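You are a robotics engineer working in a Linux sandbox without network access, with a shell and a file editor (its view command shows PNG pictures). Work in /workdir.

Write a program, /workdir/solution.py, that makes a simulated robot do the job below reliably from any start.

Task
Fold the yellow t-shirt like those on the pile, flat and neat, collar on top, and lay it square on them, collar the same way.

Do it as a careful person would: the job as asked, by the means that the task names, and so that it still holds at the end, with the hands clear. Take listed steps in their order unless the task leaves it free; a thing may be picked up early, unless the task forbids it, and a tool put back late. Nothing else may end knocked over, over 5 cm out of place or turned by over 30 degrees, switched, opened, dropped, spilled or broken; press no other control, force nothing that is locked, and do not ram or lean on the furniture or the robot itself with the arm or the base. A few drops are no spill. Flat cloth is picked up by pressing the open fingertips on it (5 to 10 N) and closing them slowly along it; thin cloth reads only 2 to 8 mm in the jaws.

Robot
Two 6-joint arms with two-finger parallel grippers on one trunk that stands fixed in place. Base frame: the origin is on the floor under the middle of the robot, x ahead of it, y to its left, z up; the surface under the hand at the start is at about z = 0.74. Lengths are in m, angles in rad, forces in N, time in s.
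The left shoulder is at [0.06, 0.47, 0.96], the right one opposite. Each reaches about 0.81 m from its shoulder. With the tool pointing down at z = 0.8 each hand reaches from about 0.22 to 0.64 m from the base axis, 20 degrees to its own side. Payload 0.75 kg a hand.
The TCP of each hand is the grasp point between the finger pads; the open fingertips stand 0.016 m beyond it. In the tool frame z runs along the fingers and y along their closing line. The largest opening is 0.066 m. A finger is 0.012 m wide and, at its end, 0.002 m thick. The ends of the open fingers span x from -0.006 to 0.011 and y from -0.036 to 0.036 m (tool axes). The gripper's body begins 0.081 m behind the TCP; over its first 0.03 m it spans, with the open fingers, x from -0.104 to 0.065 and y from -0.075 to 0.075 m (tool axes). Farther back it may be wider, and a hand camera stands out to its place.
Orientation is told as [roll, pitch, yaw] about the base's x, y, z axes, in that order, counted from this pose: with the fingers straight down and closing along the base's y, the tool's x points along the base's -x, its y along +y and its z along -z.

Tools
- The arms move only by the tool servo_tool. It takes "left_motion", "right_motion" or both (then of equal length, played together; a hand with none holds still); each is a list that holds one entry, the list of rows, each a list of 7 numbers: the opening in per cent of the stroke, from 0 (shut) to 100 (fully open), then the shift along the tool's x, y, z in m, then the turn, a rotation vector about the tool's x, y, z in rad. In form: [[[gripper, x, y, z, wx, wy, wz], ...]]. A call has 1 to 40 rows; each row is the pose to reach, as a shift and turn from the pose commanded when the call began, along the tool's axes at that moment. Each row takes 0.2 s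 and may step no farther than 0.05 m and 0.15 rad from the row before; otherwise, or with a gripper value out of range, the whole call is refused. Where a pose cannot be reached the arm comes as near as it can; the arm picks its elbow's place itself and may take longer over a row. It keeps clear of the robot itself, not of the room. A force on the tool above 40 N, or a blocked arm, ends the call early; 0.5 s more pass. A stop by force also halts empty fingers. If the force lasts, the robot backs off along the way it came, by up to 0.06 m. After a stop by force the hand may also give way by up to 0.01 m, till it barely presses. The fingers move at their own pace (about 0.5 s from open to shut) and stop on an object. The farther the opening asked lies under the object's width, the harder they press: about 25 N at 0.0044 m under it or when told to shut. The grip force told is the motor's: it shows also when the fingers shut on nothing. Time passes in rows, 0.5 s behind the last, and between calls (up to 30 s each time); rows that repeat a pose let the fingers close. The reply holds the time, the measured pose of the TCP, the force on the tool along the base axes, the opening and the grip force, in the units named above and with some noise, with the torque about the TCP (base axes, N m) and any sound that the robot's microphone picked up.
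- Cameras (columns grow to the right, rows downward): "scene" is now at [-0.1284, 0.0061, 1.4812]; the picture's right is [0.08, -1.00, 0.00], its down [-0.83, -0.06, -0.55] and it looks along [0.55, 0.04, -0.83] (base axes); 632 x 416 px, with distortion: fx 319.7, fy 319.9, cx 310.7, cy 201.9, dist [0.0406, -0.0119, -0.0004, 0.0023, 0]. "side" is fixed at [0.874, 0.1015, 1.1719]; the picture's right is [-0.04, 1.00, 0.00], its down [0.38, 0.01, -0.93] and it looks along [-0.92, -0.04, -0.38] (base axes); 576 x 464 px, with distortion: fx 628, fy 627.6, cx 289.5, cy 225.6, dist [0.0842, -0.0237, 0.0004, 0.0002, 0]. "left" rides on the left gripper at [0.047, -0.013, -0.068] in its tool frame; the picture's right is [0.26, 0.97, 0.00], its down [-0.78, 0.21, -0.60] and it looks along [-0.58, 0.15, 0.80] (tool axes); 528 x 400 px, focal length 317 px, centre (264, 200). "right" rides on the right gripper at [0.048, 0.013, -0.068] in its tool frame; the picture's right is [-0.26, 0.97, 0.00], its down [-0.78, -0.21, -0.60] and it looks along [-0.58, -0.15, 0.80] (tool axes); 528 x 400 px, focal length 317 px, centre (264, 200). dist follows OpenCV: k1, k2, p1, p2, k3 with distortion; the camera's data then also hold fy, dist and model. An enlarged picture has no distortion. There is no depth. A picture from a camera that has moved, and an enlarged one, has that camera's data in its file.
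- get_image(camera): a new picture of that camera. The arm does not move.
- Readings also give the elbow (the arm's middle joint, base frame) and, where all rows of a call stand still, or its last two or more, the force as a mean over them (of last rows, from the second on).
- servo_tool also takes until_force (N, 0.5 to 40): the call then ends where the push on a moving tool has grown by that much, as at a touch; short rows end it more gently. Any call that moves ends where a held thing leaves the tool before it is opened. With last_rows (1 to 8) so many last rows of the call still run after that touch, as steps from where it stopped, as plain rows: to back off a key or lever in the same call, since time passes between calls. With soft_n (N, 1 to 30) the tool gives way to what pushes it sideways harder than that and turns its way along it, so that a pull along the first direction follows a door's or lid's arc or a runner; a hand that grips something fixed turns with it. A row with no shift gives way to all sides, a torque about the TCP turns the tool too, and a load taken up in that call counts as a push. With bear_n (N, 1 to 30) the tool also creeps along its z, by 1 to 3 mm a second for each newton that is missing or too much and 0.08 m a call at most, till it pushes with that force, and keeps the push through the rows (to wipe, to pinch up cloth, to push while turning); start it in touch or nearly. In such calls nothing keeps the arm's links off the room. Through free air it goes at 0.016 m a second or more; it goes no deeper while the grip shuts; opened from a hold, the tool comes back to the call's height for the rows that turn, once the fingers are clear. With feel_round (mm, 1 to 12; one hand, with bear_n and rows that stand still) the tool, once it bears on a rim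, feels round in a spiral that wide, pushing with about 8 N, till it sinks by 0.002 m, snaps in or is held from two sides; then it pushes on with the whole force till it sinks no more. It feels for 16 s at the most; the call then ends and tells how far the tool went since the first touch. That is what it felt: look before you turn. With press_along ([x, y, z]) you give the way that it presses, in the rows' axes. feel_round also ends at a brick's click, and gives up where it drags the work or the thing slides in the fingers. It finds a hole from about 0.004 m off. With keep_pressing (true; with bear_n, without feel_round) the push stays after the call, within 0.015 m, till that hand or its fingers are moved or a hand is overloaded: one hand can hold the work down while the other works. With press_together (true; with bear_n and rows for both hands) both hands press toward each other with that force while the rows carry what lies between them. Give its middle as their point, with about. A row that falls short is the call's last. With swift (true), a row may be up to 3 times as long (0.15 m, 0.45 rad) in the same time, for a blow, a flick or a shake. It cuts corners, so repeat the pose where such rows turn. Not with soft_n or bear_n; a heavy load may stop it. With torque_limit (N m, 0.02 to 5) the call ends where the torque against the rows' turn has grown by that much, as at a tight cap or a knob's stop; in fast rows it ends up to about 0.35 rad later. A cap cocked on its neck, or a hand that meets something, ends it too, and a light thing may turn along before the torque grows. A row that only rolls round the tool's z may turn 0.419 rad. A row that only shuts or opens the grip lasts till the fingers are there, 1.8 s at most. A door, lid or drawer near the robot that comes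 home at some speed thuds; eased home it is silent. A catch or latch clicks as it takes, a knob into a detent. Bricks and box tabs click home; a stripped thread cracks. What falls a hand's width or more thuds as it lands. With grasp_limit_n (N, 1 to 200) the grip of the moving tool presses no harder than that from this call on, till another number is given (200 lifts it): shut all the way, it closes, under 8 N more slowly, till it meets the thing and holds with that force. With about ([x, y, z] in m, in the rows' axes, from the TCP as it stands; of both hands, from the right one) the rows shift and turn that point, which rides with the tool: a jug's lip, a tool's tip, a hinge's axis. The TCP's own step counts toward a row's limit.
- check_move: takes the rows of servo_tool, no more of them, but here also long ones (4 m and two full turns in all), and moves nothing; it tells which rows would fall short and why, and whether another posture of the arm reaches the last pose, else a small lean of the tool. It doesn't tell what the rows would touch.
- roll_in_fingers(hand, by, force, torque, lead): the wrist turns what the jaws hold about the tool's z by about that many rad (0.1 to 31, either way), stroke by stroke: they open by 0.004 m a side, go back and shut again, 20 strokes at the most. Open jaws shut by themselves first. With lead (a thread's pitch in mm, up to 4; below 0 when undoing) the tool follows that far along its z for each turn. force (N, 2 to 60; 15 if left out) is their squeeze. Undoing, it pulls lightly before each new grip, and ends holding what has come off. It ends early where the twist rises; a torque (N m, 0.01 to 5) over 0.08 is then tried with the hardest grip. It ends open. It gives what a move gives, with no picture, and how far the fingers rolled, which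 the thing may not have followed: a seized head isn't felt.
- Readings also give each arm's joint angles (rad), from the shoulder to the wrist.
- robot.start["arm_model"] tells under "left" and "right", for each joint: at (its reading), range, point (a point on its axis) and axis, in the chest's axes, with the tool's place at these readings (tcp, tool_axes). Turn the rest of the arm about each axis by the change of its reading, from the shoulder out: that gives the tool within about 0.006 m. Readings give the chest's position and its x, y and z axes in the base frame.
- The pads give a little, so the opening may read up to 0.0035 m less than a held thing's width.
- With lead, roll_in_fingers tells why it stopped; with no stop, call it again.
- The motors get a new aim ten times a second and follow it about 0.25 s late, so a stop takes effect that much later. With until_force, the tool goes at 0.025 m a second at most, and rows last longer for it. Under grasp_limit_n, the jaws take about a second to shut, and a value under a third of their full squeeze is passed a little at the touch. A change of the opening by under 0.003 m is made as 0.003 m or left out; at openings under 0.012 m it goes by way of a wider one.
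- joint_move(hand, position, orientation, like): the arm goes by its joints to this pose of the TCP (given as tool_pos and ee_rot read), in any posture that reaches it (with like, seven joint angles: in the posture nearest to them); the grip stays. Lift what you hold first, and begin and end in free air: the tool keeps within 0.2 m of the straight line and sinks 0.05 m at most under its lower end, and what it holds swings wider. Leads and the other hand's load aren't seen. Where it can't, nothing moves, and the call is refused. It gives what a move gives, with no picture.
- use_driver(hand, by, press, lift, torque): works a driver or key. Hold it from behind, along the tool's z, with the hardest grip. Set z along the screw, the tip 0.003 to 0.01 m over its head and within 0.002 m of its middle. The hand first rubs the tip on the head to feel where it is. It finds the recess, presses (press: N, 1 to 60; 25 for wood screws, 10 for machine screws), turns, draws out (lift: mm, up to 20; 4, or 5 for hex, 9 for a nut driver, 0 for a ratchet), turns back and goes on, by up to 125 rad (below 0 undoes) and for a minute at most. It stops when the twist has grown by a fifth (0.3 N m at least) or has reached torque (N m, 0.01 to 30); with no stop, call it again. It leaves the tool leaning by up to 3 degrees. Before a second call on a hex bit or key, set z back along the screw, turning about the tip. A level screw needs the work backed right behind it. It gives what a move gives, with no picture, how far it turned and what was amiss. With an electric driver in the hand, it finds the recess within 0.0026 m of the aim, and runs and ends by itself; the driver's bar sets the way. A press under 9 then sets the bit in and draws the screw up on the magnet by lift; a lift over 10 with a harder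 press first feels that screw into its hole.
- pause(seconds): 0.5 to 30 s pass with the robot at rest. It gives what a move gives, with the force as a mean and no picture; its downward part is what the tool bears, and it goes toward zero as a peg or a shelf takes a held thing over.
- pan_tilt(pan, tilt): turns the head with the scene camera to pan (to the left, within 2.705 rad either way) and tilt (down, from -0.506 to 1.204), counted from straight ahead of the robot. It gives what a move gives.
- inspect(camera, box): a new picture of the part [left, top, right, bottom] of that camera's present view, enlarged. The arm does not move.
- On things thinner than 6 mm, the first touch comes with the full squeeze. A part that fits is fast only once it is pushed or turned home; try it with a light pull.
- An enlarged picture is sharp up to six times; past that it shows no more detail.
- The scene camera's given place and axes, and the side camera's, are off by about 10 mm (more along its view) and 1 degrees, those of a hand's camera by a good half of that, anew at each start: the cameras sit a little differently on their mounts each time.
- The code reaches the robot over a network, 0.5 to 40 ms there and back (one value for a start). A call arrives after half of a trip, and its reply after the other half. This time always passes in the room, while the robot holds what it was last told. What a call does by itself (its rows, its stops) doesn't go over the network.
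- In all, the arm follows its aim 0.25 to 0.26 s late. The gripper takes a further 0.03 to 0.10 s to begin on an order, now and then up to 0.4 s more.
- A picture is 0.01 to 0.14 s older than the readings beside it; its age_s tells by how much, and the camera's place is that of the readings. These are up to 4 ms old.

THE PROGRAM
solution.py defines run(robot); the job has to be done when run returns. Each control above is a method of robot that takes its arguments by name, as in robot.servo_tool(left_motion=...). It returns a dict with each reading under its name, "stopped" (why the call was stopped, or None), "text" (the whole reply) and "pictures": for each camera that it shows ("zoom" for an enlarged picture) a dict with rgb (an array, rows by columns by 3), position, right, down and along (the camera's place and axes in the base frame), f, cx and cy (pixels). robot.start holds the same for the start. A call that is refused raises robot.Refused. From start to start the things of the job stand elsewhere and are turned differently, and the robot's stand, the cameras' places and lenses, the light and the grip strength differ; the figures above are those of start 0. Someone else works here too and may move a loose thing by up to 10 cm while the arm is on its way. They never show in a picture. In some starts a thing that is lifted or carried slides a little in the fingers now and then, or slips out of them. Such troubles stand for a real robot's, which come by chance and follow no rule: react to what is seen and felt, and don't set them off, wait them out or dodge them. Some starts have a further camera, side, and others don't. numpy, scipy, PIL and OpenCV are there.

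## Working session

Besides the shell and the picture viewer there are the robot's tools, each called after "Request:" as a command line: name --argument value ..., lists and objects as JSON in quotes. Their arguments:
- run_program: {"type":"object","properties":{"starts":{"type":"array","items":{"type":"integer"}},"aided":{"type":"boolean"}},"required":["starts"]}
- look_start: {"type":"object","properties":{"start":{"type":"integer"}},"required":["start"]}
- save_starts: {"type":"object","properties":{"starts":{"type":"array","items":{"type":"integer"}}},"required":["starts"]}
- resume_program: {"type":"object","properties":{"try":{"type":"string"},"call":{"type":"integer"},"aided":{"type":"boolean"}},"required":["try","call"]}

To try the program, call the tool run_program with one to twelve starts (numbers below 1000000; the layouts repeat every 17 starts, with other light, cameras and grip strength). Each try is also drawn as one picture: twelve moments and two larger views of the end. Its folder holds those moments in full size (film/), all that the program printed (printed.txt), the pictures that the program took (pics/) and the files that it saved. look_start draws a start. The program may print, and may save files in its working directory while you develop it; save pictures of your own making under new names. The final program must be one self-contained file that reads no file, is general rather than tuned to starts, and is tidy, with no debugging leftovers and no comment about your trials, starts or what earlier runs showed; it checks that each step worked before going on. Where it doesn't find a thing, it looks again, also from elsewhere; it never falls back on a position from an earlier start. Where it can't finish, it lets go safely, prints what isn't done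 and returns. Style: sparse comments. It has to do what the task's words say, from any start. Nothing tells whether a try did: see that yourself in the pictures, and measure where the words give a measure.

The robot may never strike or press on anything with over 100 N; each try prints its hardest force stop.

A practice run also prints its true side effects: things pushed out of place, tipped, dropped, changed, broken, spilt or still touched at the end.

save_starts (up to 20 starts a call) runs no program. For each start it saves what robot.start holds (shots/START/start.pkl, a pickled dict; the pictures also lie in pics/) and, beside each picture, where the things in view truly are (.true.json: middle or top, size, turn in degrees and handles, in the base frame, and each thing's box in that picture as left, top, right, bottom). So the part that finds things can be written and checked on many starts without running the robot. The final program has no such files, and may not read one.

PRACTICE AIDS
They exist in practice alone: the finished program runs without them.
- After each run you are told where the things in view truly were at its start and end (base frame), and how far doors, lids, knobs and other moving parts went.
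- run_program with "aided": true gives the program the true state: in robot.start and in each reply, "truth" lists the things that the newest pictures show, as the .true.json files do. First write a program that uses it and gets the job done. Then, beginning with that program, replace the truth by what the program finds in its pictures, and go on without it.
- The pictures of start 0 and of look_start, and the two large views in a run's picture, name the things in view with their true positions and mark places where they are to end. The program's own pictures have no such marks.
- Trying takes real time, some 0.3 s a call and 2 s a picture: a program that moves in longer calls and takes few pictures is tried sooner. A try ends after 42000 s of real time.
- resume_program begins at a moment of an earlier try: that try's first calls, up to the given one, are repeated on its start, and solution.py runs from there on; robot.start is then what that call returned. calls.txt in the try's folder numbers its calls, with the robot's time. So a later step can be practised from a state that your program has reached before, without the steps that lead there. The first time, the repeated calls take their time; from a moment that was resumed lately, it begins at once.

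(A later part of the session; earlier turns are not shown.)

```bash
cd /workdir/dev; cat core.py e1.py act.py
```

```text
from contextlib import suppress

import cv2
import numpy as np
from scipy.optimize import least_squares
from scipy.spatial import cKDTree
from scipy.spatial.transform import Rotation as Rot
from scipy.stats import theilslopes

HANDS = ('left', 'right')
SIDE = {'left': 1.0, 'right': -1.0}
DOWN = np.diag([-1.0, 1.0, -1.0])
UP = np.array([0.0, 0.0, 1.0])
TABLE = 0.74
PILE_TOP = TABLE + 0.042


class Setback(Exception):
    """A step has not worked."""


def A(*v):
    return np.array(v, float)


def unit(v):
    v = np.asarray(v, float)
    return v / (np.linalg.norm(v) + 1e-12)


def heading(v):
    return np.arctan2(v[1], v[0])


def way(angle):
    return A(np.cos(angle), np.sin(angle))


def wrap(angle):
    return (angle + np.pi) % (2 * np.pi) - np.pi


def turn(v):
    return Rot.from_rotvec(v).as_matrix()


def tool(yaw=0.0, lean=(0.0, 0.0)):
    """Fingers down, turned by yaw, then their tips leaned toward the level vector lean (rad)."""
    return turn([lean[1], -lean[0], 0]) @ turn([0, 0, yaw]) @ DOWN


def edge_tool(h, yaw, tilt, roll=0.0):
    """Fingers tilted from the hand's own side across the heading yaw, one above the other unless rolled."""
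    return tool(yaw + roll, tilt * way(yaw - SIDE[h] * np.pi / 2))


def project(cam, pts):
    q = np.asarray(pts, float) - cam['position']
    z = q @ cam['along']
    x, y = q @ cam['right'] / z, q @ cam['down'] / z
    if cam.get('dist') is not None:
        k1, k2, p1, p2, k3 = cam['dist']
        r = np.minimum(x * x + y * y, 2.5)
        g = 1 + r * (k1 + r * (k2 + r * k3))
        x, y = x * g + 2 * p1 * x * y + p2 * (r + 2 * x * x), y * g + p1 * (r + 2 * y * y) + 2 * p2 * x * y
    return np.stack([cam['f'] * x + cam['cx'], cam.get('fy', cam['f']) * y + cam['cy']], -1)


def rays(cam, px):
    px = np.asarray(px, float)
    K = np.array([[cam['f'], 0, cam['cx']], [0, cam.get('fy', cam['f']), cam['cy']], [0, 0, 1]])
    d = cam.get('dist')
    n = cv2.undistortPoints(px.reshape(-1, 1, 2), K, None if d is None else np.asarray(d, float)).reshape(px.shape)
    return n[..., :1] * cam['right'] + n[..., 1:] * cam['down'] + cam['along']


def on_plane(cam, px, z):
    d = rays(cam, px)
    return cam['position'] + d * ((z - cam['position'][2]) / d[..., 2:])


def shoulder(h):
    return A(0.06, 0.47 * SIDE[h], 0.96)


def misreading(h, p, R, zeros):
    """Shift and turn of the tool from its reading, for these errors in the zeros of the arm's first five joints."""
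    root, wrist = shoulder(h), p - 0.2 * R[:, 2]
    across = unit(np.cross(UP, wrist - root))
    raised = np.arccos(min(np.linalg.norm(wrist - root) / 0.606, 1))
    elbow = root + 0.306 * turn(-raised * across) @ unit(wrist - root)
    forearm = unit(wrist - elbow)
    axes = A(UP, across, across, forearm, unit(np.cross(forearm, R[:, 2])))
    return zeros @ np.cross(axes, p - A(root, root, elbow, wrist, wrist)), zeros @ axes


def slack(h, p, R):
    """How far (m) the wrist stays inside the arm's reach at this tool pose."""
    w = p - 0.2 * R[:, 2] - shoulder(h)
    droop = max(0.0, 0.16 - np.arctan2(w[2], np.hypot(w[0], w[1])))
    return min(0.588, 0.6 * np.cos(droop)) - np.linalg.norm(w)


def outward(h, p):
    return unit(p[:2] - shoulder(h)[:2])


def in_reach(h, p, R):
    """R, leaned away from the shoulder by as little as brings p into reach."""
    if slack(h, p, R) >= 0:
        return R
    out = unit(p - shoulder(h))
    axis = unit(np.cross(R[:, 2], out))
    lo, hi = 0.0, np.arccos(np.clip(R[:, 2] @ out, -1, 1))
    for _ in range(12):
        mid = (lo + hi) / 2
        lo, hi = (lo, mid) if slack(h, p, turn(axis * mid) @ R) >= 0 else (mid, hi)
    return turn(axis * hi) @ R


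BODY = np.array([[0.075, 0.03, -0.055], [0.075, -0.03, -0.055], [-0.104, 0.03, -0.081], [-0.104, -0.03, -0.081],
                 [0.02, 0.075, -0.081], [0.02, -0.075, -0.081], [-0.04, 0.075, -0.081], [-0.04, -0.075, -0.081],
                 [0, 0.04, 0.016], [0, -0.04, 0.016]])


def platform_gap(p, R):
    q = p + BODY @ R.T
    return np.maximum(q[:, 0] - 0.185, q[:, 2] - 0.845).min()


def pinch_pose(h, xy, yaw, z=TABLE):
    """TCP pose with both fingertips level on xy, turned as nearly to yaw as the reach allows."""
    home = heading(outward(h, xy))
    yaw = home + (yaw - home + np.pi / 2) % np.pi - np.pi / 2
    best = None
    for dy in sorted(np.arange(-2.4, 2.41, 0.08), key=abs):
        y = yaw + dy
        if abs(y - home) > 1.9 or (best and best[0] < abs(dy)):
            continue
        for lean in sorted(np.arange(-0.45, 0.76, 0.05), key=abs):
            R = tool(y, lean * way(y))
            p = A(xy[0], xy[1], z + 0.008 * abs(np.sin(lean))) - 0.016 * R[:, 2]
            s = min(slack(h, p, R), slack(h, p + A(0, 0, 0.05), R), platform_gap(p, R))
            cost = abs(dy) + abs(lean) * 0.8 + 100 * max(0, -s)
            if best is None or cost < best[0]:
                best = (cost, p, R)
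            if s >= 0:
                break
    return best[1:]


def pinch_yaw(h, xy, yaw):
    R = pinch_pose(h, xy, yaw)[1]
    return heading([R[1, 1], -R[0, 1]])


def no_longer(v, most):
    return v * min(1.0, most / (np.linalg.norm(v) + 1e-12))


class Arms:
    """Moves the hands by their true poses, which differ from the readings by the errors of the joints' zeros."""

    def __init__(self, robot):
        self.robot = robot
        self.r = robot.start
        self.zeros = {h: np.zeros(5) for h in HANDS}
        self.sent = {h: self.reading(h) for h in HANDS}
        self.grip = {h: 100.0 for h in HANDS}

    def reading(self, h):
        return np.array(self.r[h + '_tool_pos']), Rot.from_euler('xyz', self.r[h + '_ee_rot']).as_matrix() @ DOWN

    def true(self, h, p, R):
        shift, twist = misreading(h, p, R, self.zeros[h])
        return p + shift, turn(twist) @ R

    def as_read(self, h, p, R):
        guess = p, R
        for _ in range(3):
            shift, twist = misreading(h, *guess, self.zeros[h])
            guess = p - shift, turn(-twist) @ R
        return guess

    def pose(self, h):
        return self.true(h, *self.reading(h))

    def pos(self, h):
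        return self.pose(h)[0]

    def aim(self, h):
        return self.true(h, *self.sent[h])

    def astray(self, h):
        (p, R), (q, S) = self.reading(h), self.sent[h]
        return np.linalg.norm(p - q) > 0.03 or Rot.from_matrix(R.T @ S).magnitude() > 0.08

    def flipped(self, h):
        return self.r[h + '_joint angles'][5] < 0 or abs(self.r[h + '_joint angles'][4]) > 2

    def unflip(self, h, p):
        """Goes to p by the joints, fingers down, in the posture in which the arm began."""
        with suppress(self.robot.Refused):
            self.r = self.robot.joint_move(hand=h, position=p.tolist(), orientation=[0, 0, 0], like=self.robot.start[h + '_joint angles'])
        self.sent[h] = self.reading(h)

    def orders(self, h, path, scale):
        """The path as the motors have to read it, with no step longer than a row allows."""
        p, R = self.sent[h]
        for *pose, grip in path:
            q, S = self.as_read(h, *pose)
            p, R = p + no_longer(q - p, 0.0495 * scale), R @ turn(no_longer(Rot.from_matrix(R.T @ S).as_rotvec(), 0.148 * scale))
            yield p, R, grip

    def play(self, paths, **kw):
        """paths: hand -> equally long lists of (position, rotation, opening). Gives whether they were played to the end."""
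        paths = {h: list(self.orders(h, path, 3 if kw.get('swift') else 1)) for h, path in paths.items()}
        while all(paths.values()):
            rows = {h: np.array([[g, *self.sent[h][1].T @ (p - self.sent[h][0]), *Rot.from_matrix(self.sent[h][1].T @ R).as_rotvec()]
                                 for p, R, g in path[:40]]) for h, path in paths.items()}
            n = min(np.r_[np.linalg.norm(r[:, 4:], axis=1) > 2.6, True].argmax() for r in rows.values())
            began = self.r['t']
            self.r = self.robot.servo_tool(**{h + '_motion': [r[:n].tolist()] for h, r in rows.items()}, **kw)
            for h, path in paths.items():
                self.sent[h], self.grip[h] = path[n - 1][:2], path[n - 1][2]
            paths = {h: path[n:] for h, path in paths.items()}
            if self.r['t'] - began < 0.2 * n + 0.4 and not self.r['stopped']: log('SHORT', n, self.r['t'] - began, self.r['text'][-300:])  #D
            if self.r['stopped'] or self.r['t'] - began < 0.2 * n + 0.4:
                self.sent.update({h: self.reading(h) for h in paths})
                return False
        return True

    def go(self, legs, step=0.046, **kw):
        """legs: list of {hand: (position, rotation, opening)}; None keeps a value. A leg may hold 'step' or 'rows'."""
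        if isinstance(legs, dict):
            legs = [legs]
        hands = [h for h in HANDS if any(h in leg for leg in legs)]
        now = {h: (*self.aim(h), self.grip[h]) for h in hands}
        paths = {h: [] for h in hands}
        spin = 0.4 if kw.get('swift') else 0.133
        for leg in legs:
            to = {h: tuple(n if v is None else v for v, n in zip((*leg.get(h, ()), None, None, None), now[h])) for h in hands}
            w = {h: Rot.from_matrix(now[h][1].T @ to[h][1]).as_rotvec() for h in hands}

            def at(h, t):
                p = now[h][0] + t * (to[h][0] - now[h][0])
                return p, in_reach(h, p, now[h][1] @ turn(t * w[h])), now[h][2] + t * (to[h][2] - now[h][2])

            ts = np.linspace(0, 1, 25)
            cost = np.full(24, leg.get('rows', 1) / 24.0)
            for h in hands:
                fine = [at(h, t) for t in ts]
                fine[0] = now[h]
                ang = Rot.from_matrix([u[1].T @ v[1] for u, v in zip(fine, fine[1:])]).magnitude()
                cost = np.maximum(cost, np.maximum(ang / leg.get('spin', spin), np.linalg.norm(to[h][0] - now[h][0]) / 24 / leg.get('step', step)))
            total = np.r_[0, np.cumsum(cost)]
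            n = int(np.ceil(total[-1] - 1e-6))
            for h in hands:
                paths[h] += [at(h, t) for t in np.interp(np.arange(1, n + 1) / n * total[-1], total, ts)]
            now = {h: paths[h][-1] for h in hands}
        return self.play(paths, **kw)


import time, json
CENTRES={0: [0.356, 0.144], 1: [0.31, 0.058], 2: [0.432, 0.026], 3: [0.407, 0.064], 4: [0.335, 0.037], 5: [0.369, -0.013], 6: [0.37, 0.004], 7: [0.435, 0.064], 8: [0.367, -0.008], 9: [0.437, 0.112], 10: [0.408, 0.106], 11: [0.479, 0.067], 12: [0.42, 0.076], 13: [0.43, 0.149], 14: [0.363, 0.149], 15: [0.389, 0.153], 16: [0.478, 0.121]}
def layout(robot):
    c=shirt(robot.start)['centre']
    return min(CENTRES,key=lambda s:np.hypot(CENTRES[s][0]-c[0],CENTRES[s][1]-c[1]))
def shirt(r):
    return next((t for t in r.get('truth',[]) if 'own_corners' in t),None)
def st(a,tag='',hands=HANDS):
    r=a.r; print('%s t=%.1f real=%.0f'%(tag,r['t'],time.time()-T0),r['stopped'] or '',[l for l in r['text'].split('\n') if l.split(':')[0] not in r or 'sound' in l] or '')
    for h in hands: print('    ',h[0],r[h+'_tool_pos'],'err',((a.pos(h)-a.aim(h)[0])*1000).round().astype(int),'rerr %.2f'%Rot.from_matrix(a.pose(h)[1].T@a.aim(h)[1]).magnitude(),'F',r[h+'_force'],'w',r[h+'_width'],r[h+'_finger_force'])
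def tr(r):
    t=shirt(r)
    if t: print('     truth',t['own_corners'],'neck',t['neck'],'open',t['lies_open'],'top',t['top_z'],[(q['centre'][:2],q['yaw']) for q in r['truth'] if 'folded' in q['name']])
    return t
def snap(robot,*cams):
    for c in cams: r=robot.get_image(camera=c) if isinstance(c,str) else robot.inspect(camera='scene',box=c)
    return tr(r)
T0=time.time()
import pickle,sys,builtins
LOG=open('log.txt','w',buffering=1)
def log(*a): builtins.print(*a,file=LOG)
_st,_tr=st,tr
def _redir(f):
    def g(*a,**k):
        so=sys.stdout; sys.stdout=LOG
        try: return f(*a,**k)
        finally: sys.stdout=so
    return g
st,tr=_redir(_st),_redir(_tr)
N=[0]
def shot(job,tag):
    N[0]+=1; r=job.robot.inspect(camera='scene',box=[150,40,560,330]); tr(r)
    cv2.imwrite('v%02d_%s.jpg'%(N[0],tag),r['pictures']['zoom']['rgb'][:,:,::-1])
    if 'side' in job.robot.start.get('pictures',{}):
        cv2.imwrite('w%02d_%s.jpg'%(N[0],tag),job.robot.get_image(camera='side')['pictures']['side']['rgb'][:,:,::-1])
    log('v%02d_%s'%(N[0],tag))
def keep(job,view,tag,marks=()):
    N[0]+=1; name='v%02d_%s'%(N[0],tag)
    R=job.robot.check_move(left_motion=[[[50,0,0,0,0,0,0]]]); T=tr(R)
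    cv2.imwrite(name+'_raw.png',view.im[:,:,::-1].astype(np.uint8))
    json.dump({'truth':T,'all':R.get('truth'),'marks':[list(map(float,m)) for m in marks],'fix':job.eyes.fix.tolist()},open(name+'.json','w'))
    log(name,'area %.4f'%view.area)
    return T
def hand_shot(job,h,tag):
    N[0]+=1
    cv2.imwrite('h%02d_%s_%s.jpg'%(N[0],tag,h),job.robot.get_image(camera=h)['pictures'][h]['rgb'][:,:,::-1])

def close(job, tag, hands=HANDS):
    N[0] += 1
    mid = np.mean([job.arms.pos(h) for h in hands], 0)
    cam = job.eyes.zoom([mid + A(0.12, 0.2, 0.03), mid + A(-0.16, -0.18, -0.06)], 4)
    cv2.imwrite('z%02d_%s.jpg' % (N[0], tag), cam['rgb'][:, :, ::-1])


PARK = {'left': A(0.29, 0.42, 1.08), 'right': A(0.29, -0.5, 1.08)}
STROKE = 0.00066


def low_pose(h, xy, z, R):
    """Pose with the fingertips at xy and z, or as little higher as keeps the gripper clear."""
    for rise in np.arange(0, 0.1, 0.003):
        p = lift(xy, z + rise) - 0.016 * in_reach(h, lift(xy, z + rise + 0.012), R)[:, 2]
        lean = in_reach(h, p, R)
        if (p + BODY[:8] @ lean.T)[:, 2].min() > TABLE + 0.012 and platform_gap(p, lean) > -0.008:
            break
    return p, lean


def give(h, p, R):
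    """How far the arm yields to an upward force, in m per N; it is stiffer where the fingers point away from it."""
    return np.linalg.norm(p[:2] - shoulder(h)[:2]) ** 2 / (250 + 280 * max(0.0, R[:2, 2] @ outward(h, p)))


def nearest_yaw(h, xy, yaw):
    """Of the two yaws that close along the same line, the one that twists the wrist less."""
    home = heading(outward(h, xy))
    return home + (yaw - home + np.pi / 2) % np.pi - np.pi / 2


class Hands:
    """Picking up, carrying and laying down cloth."""

    def __init__(self, robot):
        self.robot = robot
        self.arms = Arms(robot)
        self.yaw = {h: 0.0 for h in HANDS}
        self.held = ()
        self.park(opening=0)
        self.eyes = Eyes(robot)

    def park(self, hands=HANDS, opening=60):
        a = self.arms
        for step in (0.12, 0.06, 0.03):
            rise = {}
            for h in hands:
                p, R = a.aim(h)
                rise[h] = (lift(p[:2] - np.clip(0.04 - slack(h, p, R), 0, 0.04) * outward(h, p), max(p[2], 0.87)),)
            if a.go([{**rise, 'step': step / 2}, {h: (PARK[h], tool(), opening) for h in hands}], step=step, swift=True):
                if not any(a.astray(h) for h in hands):
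                    break
            st(a, 'PARK STOP')  #D
            a.sent.update({h: a.reading(h) for h in hands if a.astray(h)})
        for h in hands:
            if a.flipped(h):
                log('FLIPPED', a.r[h + '_joint angles'])  #D
                a.unflip(h, PARK[h])

    def calibrate(self):
        """Watches the fingertips in upright and tilted poses, to learn the errors of the camera and of the joints."""
        a, eyes, seen = self.arms, self.eyes, []
        stops = [{h: (A(x, SIDE[h] * y), tool()) for h in HANDS} for x, y in ((0.3, 0.4), (0.58, 0.4), (0.33, 0.14), (0.57, 0.2))]
        upright = [(h, (lift(xy, 0.8), R)) for stop in stops for h, (xy, R) in stop.items()]
        stops += [{h: (A(x, SIDE[h] * 0.09), edge_tool(h, 0.0, 1.0, SIDE[h] * roll)) for h in HANDS} for x, roll in ((0.64, 2.0), (0.47, 1.4))]
        stops += [{h: (A(0.4, SIDE[h] * 0.3), tool(0.0, A(-0.45, 0))) for h in HANDS}]
        for stop in stops:
            a.go({h: (*low_pose(h, xy, 0.875, R), 0) for h, (xy, R) in stop.items()}, step=0.08, swift=True)
            a.go({h: (a.aim(h)[0] - 0.015 * UP,) for h in HANDS})
            for h in HANDS:
                p, R = a.reading(h)
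                cam = eyes.zoom([p + A(0, 0.1, -0.06), p + A(0, -0.1, -0.06), p + 0.12 * UP])
                px, tip = fingertip(cam, eyes.wide, p, R), p + R @ FINGERTIP
                if px is not None and np.linalg.norm(on_plane(cam, px, tip[2]) - tip) < 0.085:
                    seen.append((h, (p, R), cam, px))
        a.zeros = eyes.calibrate(seen, upright)
        self.park()
        eyes.find_table()

    def tip(self, h):
        p, R = self.arms.pose(h)
        return (p + 0.016 * R[:, 2])[:2]

    def tip_height(self, h):
        p, R = self.arms.pose(h)
        return p[2] + 0.016 * R[2, 2]

    def lag(self, h):
        return (self.arms.pos(h) - self.arms.aim(h)[0]).clip(-0.02, 0.02)

    def empty(self, h):
        return self.arms.r[h + '_width'] < 0.0006

    def place(self, h, xy, z, R=None):
        return low_pose(h, xy, z, tool(self.yaw[h]) if R is None else R)

    def carry(self, legs, **kw):
        a = self.arms
        if not a.go(legs, **kw):
            st(a, 'STOP')  #D
            raise Setback('a move was stopped')
        if any(self.empty(h) for h in self.held):
            st(a, 'LOST')  #D
            raise Setback('the cloth slipped')

    def touch_down(self, poses, opening, force=10.5, hover=0.04, again=False):
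        """Brings the open hands down on poses (hand -> (position, rotation)); gives the positions that press with the force."""
        a = self.arms
        above = [] if again else [{h: (p + (hover + 0.07) * UP, R, opening / STROKE) for h, (p, R) in poses.items()}]
        self.carry(above + [{**{h: (p + hover * UP, R, opening / STROKE) for h, (p, R) in poses.items()}, 'step': 0.04}], step=0.1, swift=True)
        soft = {h: give(h, *poses[h]) for h in poses}
        aim = {h: p - self.lag(h) * (1, 1, 0) - 0.8 * force * soft[h] * UP for h, (p, R) in poses.items()}
        for _ in range(8):
            self.carry({h: (aim[h],) for h in poses}, step=0.025)
            st(a, 'down', poses)  #D
            felt = {h: a.r[h + '_force'][2] for h in poses}
            for h in poses:
                aim[h] = aim[h] - (max(force - felt[h], -10) * soft[h] + 0.003 * (felt[h] < 4.5)) * UP
            if min(felt.values()) > max(force - 3.5, 5.0):
                break
        return aim

    def pinch(self, holds, toward, opening=0.036, hover=0.04, rise=0.04, ground=TABLE):
        """holds: hand -> (point, yaw). Presses the open fingertips on the cloth there and shuts them.

        A hand that comes up empty tries again a little nearer to the point toward."""
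        a = self.arms
        for attempt in range(3):
            poses = {h: pinch_pose(h, xy, yaw, ground) for h, (xy, yaw) in holds.items()}
            for h, (p, R) in poses.items():
                home = heading(outward(h, p))
                self.yaw[h] = home + wrap(heading([R[1, 1], -R[0, 1]]) - home)
            aim = self.touch_down(poses, opening, 10.5 + 1.5 * attempt, hover, attempt > 0)
            top = {h: lift(aim[h], a.pos(h)[2] + rise + 0.01) for h in poses}
            a.go([{h: (aim[h],) for h in poses}] + [{h: (aim[h] + 0.0012 * k * UP, None, 0) for h in poses} for k in (-1, 0, -1, 0, 1)] +
                 [{h: (top[h],) for h in poses}])
            st(a, 'shut', poses)  #D
            self.held = tuple(h for h in HANDS if (h in self.held or h in poses) and not self.empty(h))
            holds = {h: (xy + 0.007 * unit(toward - xy), yaw) for h, (xy, yaw) in holds.items() if self.empty(h)}
            if not holds:
                return
        raise Setback('the fingers came up empty')

    def nip(self, holds, opening, tilt, thick):
        """holds: hand -> (point on an edge, level direction into the cloth). Gives the thinner hold.

        One finger pins the cloth while the other sweeps the edge, with all its layers, up against it."""
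        a, poses, across = self.arms, {}, {}
        for h, (xy, inward) in holds.items():
            foot = lift(xy - 0.009 * inward, TABLE)
            R = in_reach(h, foot + lift(0.6 * opening * inward, 0.02), tool(heading(inward) + SIDE[h] * np.pi / 2, tilt * inward))
            across[h] = R[:, 1] * np.sign(R[:2, 1] @ inward)
            poses[h] = foot + (opening / 2 + 0.002) * across[h] - 0.016 * R[:, 2], R
        aim = self.touch_down(poses, opening, 8.5, 0.045)
        legs = [{h: (aim[h],) for h in poses}]
        for width in np.linspace(opening, 0, 8)[1:]:
            rise = max(0.0, thick - width)
            legs.append({h: (aim[h] + (opening - width) / 2 * across[h] * (1, 1, -1) + rise * (across[h][2] + 0.5) * UP, None, width / STROKE)
                         for h in poses})
        legs += [{h: (legs[-1][h][0] + z * UP,) for h in poses} for z in (0.0012, 0.0024, 0.0036, 0.025)]
        self.carry(legs)
        self.held = tuple(poses)
        st(a, 'nipped', poses)  #D
        return min(a.r[h + '_width'] for h in poses)

    def unclasp(self):
        """Opens the upper fingers and draws the lower ones out from under the cloth."""
        a, self.held = self.arms, ()
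        wide, clear, back = {}, {}, {}
        for h in HANDS:
            p, R = a.aim(h)
            wide[h] = (p + 0.016 * R[:, 1] * np.sign(R[2, 1]), None, 55)
            clear[h] = (wide[h][0] - 0.05 * lift(unit(R[:2, 2]), 0) + 0.008 * UP,)
            back[h] = (clear[h][0] + 0.07 * UP, R @ turn([0, 0, 0.6 * SIDE[h]]))
        a.go([{**wide, 'rows': 3}, {**clear, 'rows': 3}, {h: (clear[h][0] + 0.04 * UP,) for h in HANDS}, back])
        self.park()

    def unnip(self):
        """Opens both hands and lifts them outward off the cloth."""
        a, self.held = self.arms, ()
        legs = [{h: (a.aim(h)[0] + A(-0.3 * out, SIDE[h] * out, up), None, 45) for h in HANDS} for out, up in ((0, 0.008), (0.024, 0.025), (0.034, 0.08))]
        a.go([{**leg, 'rows': rows} for leg, rows in zip(legs, (3, 2, 1))])
        self.park()

    def let_go(self, opening=60, away=(0, 0), hands=None):
        a = self.arms
        hands = hands or self.held or HANDS
        self.held = tuple(h for h in self.held if h not in hands)
        a.go([{h: (None, None, opening) for h in hands},
              {h: (a.aim(h)[0] + lift(away, 0.04),) for h in hands}])
        self.park(hands if self.held else HANDS)

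    def set_down(self, goals):
        """Brings the fingertips to goals (hand -> (point, height, rotation)), making up for the arms' lag."""
        self.carry({h: self.place(h, xy - 0.7 * self.lag(h)[:2].clip(-0.012, 0.012), z - 0.004, R) for h, (xy, z, R) in goals.items()}, step=0.02)
        for h, (xy, z, R) in goals.items(): log('   set down', h, 'off', ((self.tip(h) - xy) * 1000).round(), 'z', self.arms.pos(h)[2])  #D

    def pair(self, mid, z, span, turned=0.0):
        across = way(turned + np.pi / 2)
        legs = {}
        for h in HANDS:
            xy = mid + SIDE[h] * span / 2 * across
            out = outward(h, xy)
            R = tool(heading(out) + np.clip(self.yaw[h] + turned - heading(out), -2.0, 2.0), max(0.0, 2.5 * (z - 1.0)) * out)
            legs[h] = self.place(h, xy, z, R) if z < 0.83 else (lift(xy, z) - 0.016 * R[:, 2], R)
        return legs

    def hold_up(self, mid, z, limit):
        """Lifts what both hands hold and draws it taut between them; gives the span."""
        line = self.tip('left') - self.tip('right')
        span = np.linalg.norm(line)
        for h in HANDS:
            self.yaw[h] -= wrap(heading(line) - np.pi / 2)
        self.carry(self.pair(mid, z, span), step=0.07, swift=True)
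        while True:
            got = np.linalg.norm(self.tip('left') - self.tip('right'))
            log('   span %.3f got %.3f' % (span, got))  #D
            if span - got > 0.018 or span >= limit - 0.008:
                return got
            span = min(span + 0.035, limit)
            self.carry(self.pair(mid, z, span))


def trail(start, end, top, bottom):
    """Way down for the hand of a hanging cloth, so that the cloth lies out taut from start toward end."""
    return [(start + s * (end - start), bottom + h * (top - bottom)) for s, h in ((0.34, 0.72), (0.66, 0.42), (0.89, 0.16), (1.0, 0.0))]
```

```bash
cd /workdir/dev; cat see.py shape.py push.py
```

```text
FINGERTIP = A(0.005, 0, 0.0145)
RES, X_TOP, Y_LEFT, ROWS, COLS = 0.002, 0.95, 0.75, 400, 760


def to_xy(px):
    px = np.asarray(px, float)
    return np.stack([X_TOP - px[..., 1] * RES, Y_LEFT - px[..., 0] * RES], -1)


def to_px(xy):
    xy = np.asarray(xy, float)
    return np.stack([(Y_LEFT - xy[..., 1]) / RES, (X_TOP - xy[..., 0]) / RES], -1)


def lift(xy, z):
    xy = np.asarray(xy, float)
    return np.concatenate([xy[..., :2], np.full(xy.shape[:-1] + (1,), float(z))], -1)


GRID = to_xy(np.stack(np.meshgrid(np.arange(COLS), np.arange(ROWS)), -1))


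def disc(r):
    return cv2.getStructuringElement(cv2.MORPH_ELLIPSE, (2 * r + 1, 2 * r + 1))


def opened(mask, r):
    return cv2.morphologyEx(mask.astype(np.uint8), cv2.MORPH_OPEN, disc(r)) > 0


def near_to(mask, r):
    return cv2.dilate(mask.astype(np.uint8), disc(r)) > 0


def top_view(cam, z):
    uv = project(cam, lift(GRID, z)).astype(np.float32)
    return cv2.remap(cam['rgb'], uv[..., 0], uv[..., 1], cv2.INTER_LINEAR).astype(np.float32)


def colours(im):
    """Masks of what is warm-coloured, yellow and green in a picture."""
    r, g, b = np.moveaxis(cv2.GaussianBlur(im, (0, 0), 0.8) + 1, -1, 0)
    chroma = 3 * ((r + g) / 2 - b) / (r + g + b)
    lit = r + g + b > 70
    warm = lit & (chroma > 0.33)
    return warm, warm & (chroma > 0.47) & (g > 0.64 * r) & (g < 1.01 * r), warm & (g > 1.04 * r)


def leaf_in(im, cloth):
    """Mask of the green leaf that is printed on the yellow shirt's front."""
    r, g, _ = np.moveaxis(cv2.GaussianBlur(im, (0, 0), 0.8) + 1, -1, 0)
    cloth = cloth & colours(im)[0]
    return opened(cloth & (g / r > np.median((g / r)[cloth]) + 0.12) & (r < 0.85 * np.median(r[cloth])), 1) if cloth.any() else cloth


def paleness(im):
    """High on white cloth and low on the blue table, even where that shines."""
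    return 1.5 * im[..., 0] - 0.5 * im[..., 2]


def biggest(mask, weight=None):
    n, lab = cv2.connectedComponents(mask.astype(np.uint8))
    score = np.bincount(lab.ravel(), (mask if weight is None else weight & mask).ravel(), n)
    return (lab == score.argmax()) & mask


def filled(mask, most=1500):
    n, lab, stats, _ = cv2.connectedComponentsWithStats((~mask).astype(np.uint8), connectivity=4)
    return mask | (stats[:, 4] < most)[lab]


def hull(mask):
    return cv2.fillConvexPoly(np.zeros(mask.shape, np.uint8), cv2.convexHull(cv2.findNonZero(mask.astype(np.uint8))), 1) > 0


def outline(mask):
    return to_xy(max(cv2.findContours(mask.astype(np.uint8), cv2.RETR_EXTERNAL, cv2.CHAIN_APPROX_NONE)[0], key=len)[:, 0])


def sample(img, xy):
    q = np.round(to_px(xy)).astype(int)
    return img[np.clip(q[..., 1], 0, ROWS - 1), np.clip(q[..., 0], 0, COLS - 1)]


def darkness(rgb):
    v = cv2.GaussianBlur(rgb.astype(np.float32), (0, 0), 1.0).max(2)
    return v / np.percentile(v, 60)


def fingertip(cam, wide, p, R):
    """Pixel of the shut fingers' tip, where it is dark in this picture and was not in the wide one without the hand."""
    pixels = np.stack(np.meshgrid(*(np.arange(n) for n in cam['rgb'].shape[1::-1])), -1)
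    before = cv2.remap(wide['rgb'], project(wide, wide['position'] + rays(cam, pixels)).astype(np.float32), None, cv2.INTER_LINEAR)
    unclear = near_to(darkness(before) < 0.72, 5)
    lab = cv2.connectedComponents(opened((darkness(cam['rgb']) < 0.62) & ~unclear, 2).astype(np.uint8))[1]
    u, w = project(cam, p - 0.06 * R[:, 2]).astype(int)
    near = lab[max(w - 60, 0):max(w + 60, 1), max(u - 60, 0):max(u + 60, 1)]
    if not near.any():
        return None
    finger = lab == np.bincount(near[near > 0]).argmax()
    along = pixels @ unit(project(cam, p) - project(cam, p - 0.05 * R[:, 2]))
    tip = finger & (along > along[finger].max() - 2)
    return None if (near_to(tip, 4) & unclear).any() else pixels[tip].mean(0)


def reaches(h, xy):
    return (np.linalg.norm(xy - shoulder(h)[:2], axis=-1) < 0.675) & (xy[..., 0] > 0.215)


class View:
    """The table seen from above, with the yellow shirt picked out."""

    def __init__(self, im, table):
        self.im = im  #D
        warm, self.yellow, green = colours(im)
        near = cv2.morphologyEx((self.yellow & table).astype(np.uint8), cv2.MORPH_OPEN, disc(2))
        near = cv2.morphologyEx(near, cv2.MORPH_CLOSE, disc(30)) | cv2.dilate(near, disc(3))
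        cloth = warm & table & ((near > 0) | ~green)
        self.mask = filled(biggest(cv2.morphologyEx(cloth.astype(np.uint8), cv2.MORPH_OPEN, disc(1)) > 0, self.yellow))
        self.area = self.mask.sum() * RES ** 2
        self.found = self.area > 0.004
        if self.found:
            self.points = GRID[self.mask]
            self.centre = self.points.mean(0)
            self.edge = outline(self.mask)
            slope = sample(np.dstack(np.gradient(cv2.GaussianBlur(self.mask.astype(np.float32), (0, 0), 3))), self.edge)
            self.normal = slope / (np.linalg.norm(slope, axis=1, keepdims=True) + 1e-9)
            self.depth = cv2.distanceTransform(self.mask.astype(np.uint8), cv2.DIST_L2, 5) * RES
            self.leaf = leaf_in(im, self.depth > 0.02)

    def hold(self, h, xy, inset=0.014, yaw=None, half=0.0):
        """The nearest point that the hand reaches, inset inside the outline, with cloth under both fingertips."""
        side = half * way((yaw or 0.0) + np.pi / 2)
        room = np.minimum(sample(self.depth, self.points + side), sample(self.depth, self.points - side))
        lack = np.maximum(inset - self.depth[self.mask], 0) + np.maximum(0.004 - room, 0)
        return self.points[np.argmin(np.linalg.norm(self.points - xy, axis=1) + 30 * lack + 9 * ~reaches(h, self.points))]

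    def outward(self, xy):
        near = np.linalg.norm(self.points - xy, axis=1)
        return unit(xy - self.points[near < near.min() + 0.05].mean(0))

    def farthest(self, xy):
        return self.edge[np.linalg.norm(self.edge - xy, axis=1).argmax()]

    def nearest(self, xy):
        return self.edge[np.linalg.norm(self.edge - xy, axis=1).argmin()]

    def tips(self):
        """Corners of the outline as (sharpness, point, outward direction), sharpest first."""
        cover = cv2.filter2D(self.mask.astype(np.float32), -1, disc(20) / np.float32(disc(20).sum()))
        sharp = 0.5 - sample(cover, self.edge)
        out = []
        for i in np.argsort(-sharp):
            p = self.edge[i]
            if sharp[i] < 0.07:
                break
            if all(np.linalg.norm(p - q[1]) > 0.035 for q in out):
                out.append((sharp[i], p, unit(p - self.points[np.linalg.norm(self.points - p, axis=1) < 0.04].mean(0))))
        return out


class Eyes:
    def __init__(self, robot):
        self.robot = robot
        self.fix = np.zeros(6)
        self.table = np.ones((ROWS, COLS), bool)
        self.left_edge = Y_LEFT
        self.face(0.0)

    def face(self, pan):
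        self.robot.pan_tilt(pan=pan, tilt=0.87)
        self.wide = self.robot.get_image(camera='scene')['pictures']['scene']

    def seek(self, find, name):
        """What find() sees, from straight ahead or else with the head turned to either side."""
        thing = find()
        for pan in (-0.45, 0.45, 0.0):
            if thing.found:
                break
            self.face(pan)
            thing = find()
            if thing.found and pan:
                self.face(0.0)
        if not thing.found:
            raise Setback('the %s is not in sight' % name)
        return thing

    def fixed(self, cam, fix=None):
        fix = self.fix if fix is None else fix
        return {**cam, 'position': cam['position'] + fix[:3], **{k: turn(fix[3:6]) @ cam[k] for k in ('right', 'down', 'along')}}

    def whole(self):
        self.wide = self.robot.get_image(camera='scene')['pictures']['scene']
        return self.fixed(self.wide)

    def zoom(self, pts, margin=12):
        """Enlarged picture that takes in these points of space."""
        uv = project(self.fixed(self.wide), pts)
        h, w = self.wide['rgb'].shape[:2]
        lo, hi = np.maximum(uv.min(0) - margin, 0), np.minimum(uv.max(0) + margin, (w, h))
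        return self.robot.inspect(camera='scene', box=[int(v) for v in (*lo, *hi)])['pictures']['zoom']

    def find_table(self):
        im = top_view(self.whole(), TABLE)
        ground = np.median(im[(GRID[..., 0] > 0.3) & (GRID[..., 0] < 0.8) & (abs(GRID[..., 1]) < 0.5)], 0)
        like = np.linalg.norm(im / (im.sum(2, keepdims=True) + 1) - ground / ground.sum(), axis=2) < 0.045
        like = biggest(cv2.morphologyEx((like & (im.sum(2) > 0.5 * ground.sum())).astype(np.uint8), cv2.MORPH_OPEN, disc(5)) > 0)
        self.table = near_to(hull(like), 3)
        band = like & (GRID[..., 0] > 0.3) & (GRID[..., 0] < 0.7)
        self.left_edge = float(np.median([GRID[r, band[r], 1].max() for r in np.nonzero(band.any(1))[0]]))

    def calibrate(self, seen, upright):
        """Fits the camera's mounting error to sightings (hand, pose, picture, pixel); gives the errors of each arm's zeros.

        In the upright poses (hand, pose) the readings are known to be nearly right."""
        def zeros(x):
            return {'left': x[6:11], 'right': x[11:]}

        def misfit(x):
            tips = [p + R @ FINGERTIP + misreading(h, p, R, zeros(x)[h])[0] for h, (p, R), _, _ in seen]
            miss = [(on_plane(self.fixed(cam, x), px, tip[2]) - tip)[:2] for (_, _, cam, px), tip in zip(seen, tips)]
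            drift = [misreading(h, *pose, zeros(x)[h])[0] for h, pose in upright]
            return np.r_[np.ravel(miss) / 0.002, np.ravel(drift) / 0.006, x / spread]

        spread = np.r_[[0.012] * 3, [0.02] * 3, [0.03, 0.02, 0.03, 0.07, 0.04] * 2]
        x = least_squares(misfit, np.zeros(16), loss='soft_l1', x_scale=0.01).x
        log('calibration', len(seen), (2 * np.linalg.norm(misfit(x)[:2 * len(seen)].reshape(-1, 2), axis=1)).round(), (x[:6] * 1000).round(), np.degrees(x[6:]).round(1))  #D
        self.fix = x[:6]
        return zeros(x)

    def shirt(self, z):
        view = View(top_view(self.whole(), z), self.table)
        if view.found:
            view = View(top_view(self.fixed(self.zoom(lift(view.edge, z), 16)), z), self.table)
        return view

    def over_table(self, z):
        """Where things of this height are seen against the table."""
        eye = self.fixed(self.wide)['position']
        behind = eye[:2] + (GRID - eye[:2]) * (eye[2] - TABLE) / (eye[2] - z)
        return sample(~near_to(~self.table, 8), behind) & (GRID[..., 0] > 0.205) & (GRID[..., 0] < 0.85)

    def pile(self, glance=False):
        """The pile in a new, enlarged picture, or at a glance in the last one."""
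        z = PILE_TOP - 0.007
        table = self.over_table(z)
        pile = Pile(top_view(self.fixed(self.wide) if glance else self.whole(), z), table)
        if pile.found and not glance:
            closer = Pile(top_view(self.fixed(self.zoom(lift(pile.frame(BOX * pile.size), z), 16)), z), table)
            pile = closer if closer.found else pile
        return pile

    def has_moved(self, frame):
        """Whether the pile has left this frame since the last picture."""
        before = paleness(top_view(self.fixed(self.wide), PILE_TOP))
        now = paleness(top_view(self.whole(), PILE_TOP))
        gap = gap_to(frame, GRID)
        light = 0.6 * np.median(before[gap < 0]) + 0.4 * np.median(before[self.table])
        return opened((now > light) & ~near_to(before > light, 3) & (gap < 0.1), 2).sum() > 150


# Half the outline of the shirt lying flat: along it from the back of the neck, and across it.
HALF = A([0, 0], [0.013, 0.053], [-0.033, 0.137], [-0.104, 0.249], [-0.188, 0.195], [-0.175, 0.16], [-0.415, 0.158])
CUFF, HEM = HALF[3], HALF[6]
SHAPE = np.vstack([HALF, HALF[:0:-1] * (1, -1)])
FOLDED = A(0.229, 0.189)
BOX = A([0.5, 0.5], [-0.5, 0.5], [-0.5, -0.5], [0.5, -0.5])


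def traced(corners, gap=0.012):
    """Points along a polygon that runs anticlockwise, and their outward normals."""
    points, normals = [], []
    for a, b in zip(corners, np.roll(corners, -1, 0)):
        n = max(1, round(np.linalg.norm(b - a) / gap))
        points += [a + (b - a) * (k + 0.5) / n for k in range(n)]
        normals += [unit(A(b[1] - a[1], a[0] - b[0]))] * n
    return np.array(points), np.array(normals)


RIM, RIM_OUT = traced(SHAPE)
TOP, BOTTOM = RIM[:, 0] > -0.24, RIM[:, 0] < -0.29
SHOULDERS = (RIM[:, 0] > -0.065) & (abs(RIM[:, 1]) < 0.185)
YOKE = (RIM[:, 0] > -0.04) & (abs(RIM[:, 1]) < 0.11)


def spin(angle):
    return A([np.cos(angle), -np.sin(angle)], [np.sin(angle), np.cos(angle)])


class Frame:
    """A place and direction on the table."""

    def __init__(self, origin, angle):
        self.origin, self.angle = np.asarray(origin, float), float(wrap(angle))

    def __call__(self, local):
        return self.origin + np.asarray(local, float) @ spin(self.angle).T

    def local(self, xy):
        return (np.asarray(xy, float) - self.origin) @ spin(self.angle)


class Match:
    """The pose in which a part of the flat shirt's outline best fits the outline that is seen."""

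    def __init__(self, view, part, guess=None):
        self.view = view
        self.tree = cKDTree(np.c_[view.edge, 0.02 * view.normal])
        guesses = [Frame(guess(A(u, 0)), guess.angle) for u in (0, -0.01, -0.02)] if guess else self.guesses(part)
        self.frame = max((self.refined(f, part) for f in guesses), key=lambda f: self.near(f)[0][part].sum())
        self.fit = self.near(self.frame)[0]
        self.score = self.fit[part].mean()

    def guesses(self, part):
        found, view = [], self.view
        edge, normal = view.edge[::3], view.normal[::3]
        for angle in np.arange(0, 2 * np.pi, 0.1):
            i, j = np.nonzero(RIM_OUT[part] @ spin(angle).T @ normal.T > 0.93)
            cell = np.floor((edge[j] - (RIM[part] @ spin(angle).T)[i] - view.centre) / 0.008 + 80).astype(int).clip(0, 159)
            votes = cv2.GaussianBlur(np.bincount(cell @ (160, 1), minlength=160 * 160).reshape(160, 160).astype(np.float32), (0, 0), 1)
            found.append((votes.max(), Frame(view.centre + (np.array(divmod(votes.argmax(), 160)) - 79.5) * 0.008, angle)))
        return [frame for _, frame in sorted(found, key=lambda f: -f[0])[:14]]

    def near(self, frame):
        gap, j = self.tree.query(np.c_[frame(RIM), 0.02 * RIM_OUT @ spin(frame.angle).T])
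        return np.exp(-(gap / 0.014) ** 4), self.view.edge[j]

    def refined(self, frame, part):
        for _ in range(8):
            weight, seen = self.near(frame)
            weight = np.sqrt(weight * part)
            miss = ((frame.local(seen) - RIM) * RIM_OUT).sum(1)
            rate = np.c_[RIM_OUT, RIM[:, 0] * RIM_OUT[:, 1] - RIM[:, 1] * RIM_OUT[:, 0]] * weight[:, None]
            move = np.linalg.solve(rate.T @ rate + np.diag([0.3, 0.3, 0.01]), rate.T @ (miss * weight))
            frame = Frame(frame(move[:2]), frame.angle + move[2])
        return frame


def rectangle(mask, about=None):
    """Frame and size of the rectangle that an area fills; it points along the longer side, or nearest to about."""
    points = GRID[mask]
    angles = np.arange(-np.pi / 2, np.pi / 2, 0.01) if about is None else about + np.arange(-0.75, 0.75, 0.01)
    spans = np.array([np.diff(np.percentile(points[::3] @ spin(a), (2, 98), axis=0), axis=0)[0] for a in angles])
    angle = angles[np.argmin(spans.prod(1) + (about is None) * (spans[:, 0] < spans[:, 1]))]
    lo, hi = np.percentile(points @ spin(angle), (0.2, 99.8), axis=0)
    return Frame(spin(angle) @ (lo + hi) / 2, angle), hi - lo + 2 * RES


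def gap_to(frame, xy):
    """How far points lie outside the pile with this frame; inside it is below zero."""
    out = abs(frame.local(xy)) - FOLDED / 2
    return np.linalg.norm(np.maximum(out, 0), axis=-1) + np.minimum(out.max(-1), 0)


def reach_out(view, frame, side, station, band=0.01):
    """How far the cloth reaches to one side (1 or -1) of the frame's axis at a station along it."""
    u, v = frame.local(view.edge).T
    return (side * v)[abs(u - station) < band].max(initial=0)


def centred(view, frame):
    """The frame, moved onto the middle line of the shirt whose sides are folded in."""
    stations = np.arange(-0.05, -0.37, -0.02)
    slope, offset = theilslopes([(reach_out(view, frame, 1, u) - reach_out(view, frame, -1, u)) / 2 for u in stations], stations, method='joint')[:2]
    return Frame(frame(A(0, offset)), frame.angle + slope)


class Pile:
    """The top shirt of the pile: its frame points from its middle to its collar."""

    def __init__(self, im, table):
        pale, plain = paleness(im), table & ~colours(im)[0]
        ground = np.median(pale[plain])
        core = biggest(opened(plain & (pale > 0.45 * ground + 0.55 * np.percentile(pale[plain], 99)), 4))
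        self.found = core.sum() * RES ** 2 > 0.012
        if self.found:
            white = np.median(im[core], 0)
            mask = hull(biggest(opened(plain & (pale > 0.45 * ground + 0.55 * paleness(white)), 1), core))
            self.frame, self.size = rectangle(mask)
            picture = self.frame.local(GRID[opened(mask & (im[..., 2] * white[0] < 0.82 * im[..., 0] * white[2]), 2)])
            self.found = len(picture) > 100 and (abs(self.size - FOLDED) < 0.035).all()
            log('   pile size', self.size.round(3), len(picture))  #D
        if self.found and picture[:, 0].mean() > 0:
            self.frame = Frame(self.frame.origin, self.frame.angle + np.pi)


class Bundle:
    """The folded shirt: its frame points from its middle to its collar, roughly toward the angle about."""

    def __init__(self, view, about):
        self.mask = biggest(view.mask & hull(biggest(opened(view.yellow & view.mask, 2))))
        self.edge = outline(self.mask)
        self.frame, self.size = rectangle(self.mask, about)
        self.leaf = self.frame.local(GRID[view.leaf & ~near_to(~self.mask, 10)])

    def flaw(self):
        stations = np.arange(0.015 - self.size[0] / 2, self.size[0] / 2 - 0.03, 0.01)
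        sides = [[reach_out(self, self.frame, s, u, 0.005) for u in stations] for s in (1, -1)]
        fill = self.mask.sum() * RES ** 2 / self.size.prod()
        log('   bundle', self.frame.origin.round(3), round(np.degrees(self.frame.angle)), self.size.round(3), 'fill', round(fill, 3), 'out', [round(max(s) - np.median(s), 3) for s in sides], 'leaf', len(self.leaf), self.leaf.mean(0).round(3) if len(self.leaf) else '')  #D
        if (abs(self.size - FOLDED) > 0.024).any():
            return 'the folded shirt is not the size of the others'
        if fill < 0.85 or max(max(side) - np.median(side) for side in sides) > 0.014:
            return 'the folded shirt is not square'
        if len(self.leaf) < 5 or abs(self.leaf[:, 1].mean()) > 0.05:
            return 'the front does not show in the middle'


FORWARD_LEAN = 0.45, 0.33, 0.58, 0.16
ANY_LEAN = 0.33, 0.45, 0.16, 0.58, 0.0, -0.16


def as_complex(xy):
    return np.asarray(xy)[..., 0] + 1j * np.asarray(xy)[..., 1]


def as_xy(z):
    return np.stack([np.real(z), np.imag(z)], -1)


class Pushes:
    """Ways to slide the pile with two fingertips on one of its sides; places and directions are complex numbers."""

    def __init__(self, leans, keep_off=()):
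        self.leans, self.run_up = np.array(leans), 0.034
        self.keep_off = as_complex(np.reshape(keep_off, (-1, 2)))
        kinds = np.meshgrid(range(4), np.arange(0.015, 0.56, 0.015), np.arange(-3, 3.1, 0.5), np.linspace(-0.07, 0.07, 5))
        side, length, bend, slip = (v.reshape(-1, 1) for v in kinds)
        self.normal, half = 1j ** side, FOLDED[side % 2] / 2
        aside = -0.012 * bend - half * slip
        self.twist = np.exp(1j * length * bend * np.linspace(0, 1, 7))
        steps = np.c_[0 * length, self.twist[:, 1:] + self.twist[:, :-1]] * length / 12
        self.shift = self.normal * (1 + 1j * slip) * np.cumsum(steps, 1)
        self.touch = 0.004 - half + 1j * (aside + slip * length * np.linspace(-0.5, 0.5, 7)).clip(-0.042, 0.042)
        strain = (0.0007 * bend ** 2 + 0.5 * slip ** 2) * np.sqrt(length) + 0.4 * np.maximum(abs(aside) - 0.05, 0)
        self.cost = (0.008 + 0.02 * length + strain)[:, 0]

    def tracks(self, place, facing):
        """For each push from this pose: the pile's places and facings, the fingertips' places and the ways they face."""
        places, facings = place + facing * self.shift, facing * self.twist
        normals = facings * self.normal
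        tips = places + normals * self.touch
        return places, facings, np.c_[tips[:, 0] - self.run_up * normals[:, 0], tips], np.c_[normals[:, 0], normals]

    def lean(self, h, tips, normals, margin=0.0):
        """The best lean that the fingers can keep along each track, or nan where the hand cannot follow it."""
        lean, tips, normals = self.leans, tips[..., None], normals[..., None]
        wrist = abs(tips - 0.216 * np.sin(lean) * normals - (0.06 + 0.47j * SIDE[h]))
        rear = tips.real - (0.12 * np.sin(lean) + 0.075 * np.cos(lean)) * normals.real - 0.06 * abs(normals.imag)
        room = np.minimum(np.minimum(wrist - 0.19, 0.586 - 0.03 * np.maximum(lean - 0.4, 0) - wrist), rear - 0.19 - 0.015 * normals.real)
        fine = (room > margin).all(-2)
        return np.where(fine.any(-1), lean[fine.argmax(-1)], np.nan)

    def costs(self, place, facing, margin=0.0):
        places, facings, tips, normals = self.tracks(place, facing)
        corners = places[..., None] + facings[..., None] * as_complex(BOX * FOLDED)
        room = np.minimum(corners.real - 0.19, 0.7 - abs(corners.imag)).min(-1)
        stray = 0.012 + 0.06 * np.minimum(abs(self.shift), 0.3)
        for point in self.keep_off:
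            local = (point - places) / facings
            room = np.minimum(room, np.maximum(abs(local.real) - FOLDED[0] / 2, abs(local.imag) - FOLDED[1] / 2) - stray)
        blocked = np.maximum(np.minimum(room[:, 0], 0) - room.min(1), 0)
        able = {h: np.isfinite(self.lean(h, tips, normals, margin)) for h in HANDS}
        return self.cost + 3 * blocked + ~(able['left'] | able['right']), able['right']

    def first(self, frame, goal):
        """The first of the one or two pushes that best bring the pile to the goal: its hand and its stations."""
        aim = np.exp(1j * goal.angle)

        def miss(place, facing):
            return np.c_[as_xy(place) - goal.origin, 0.11 * np.angle(facing / aim)]

        start = as_complex(frame.origin), np.exp(1j * frame.angle)
        places, facings, tips, normals = self.tracks(*start)
        cost, by_right = self.costs(*start)
        left = miss(places[:, -1], facings[:, -1])
        rest = np.minimum((left ** 2).sum(1) / 0.04, 0.03 + 0.2 * np.linalg.norm(left * (2, 1, 1), axis=1))
        facing = aim / self.twist[:, -1:]
        place = as_complex(goal.origin) - facing * self.shift[:, -1:]
        second = self.costs(place, facing, 0.015)[0]
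        usable = second < 0.05
        if usable.sum() > 8:
            gap, j = cKDTree(miss(place[usable, 0], facing[usable, 0])).query(left, 8, distance_upper_bound=0.05)
            rest = np.minimum(rest, (gap ** 2 / 0.04 + np.r_[second[usable], 0][j]).min(1) + (abs(self.shift[:, -1]) < 0.04))
        i = np.argmin(cost + rest)
        if cost[i] > 1:
            raise Setback('no hand can push the pile')
        h = 'right' if by_right[i] else 'left'
        self.last = places[i, -1], facings[i, -1]  #D
        log('   push', h, 'side', np.angle(self.normal[i, 0], True), 'aside', self.touch[i, 0].imag.round(3), 'slip', np.angle(self.shift[i, 1] / self.normal[i, 0]).round(2), 'to', places[i, -1].round(3), np.angle(facings[i, -1], True).round(), 'cost', cost[i].round(3), rest[i].round(3), self.lean(h, tips[i], normals[i]))  #D
        lean = self.lean(h, tips[i], normals[i])
        early = np.interp(lean, (0.1, 0.33), (0.012, 0)) * np.r_[0, 0, np.linspace(0.2, 1, 6)] * min(1.0, abs(self.shift[i, -1]) / 0.04)
        return h, as_xy(tips[i] - early * normals[i]), np.unwrap(np.angle(normals[i])), lean
```

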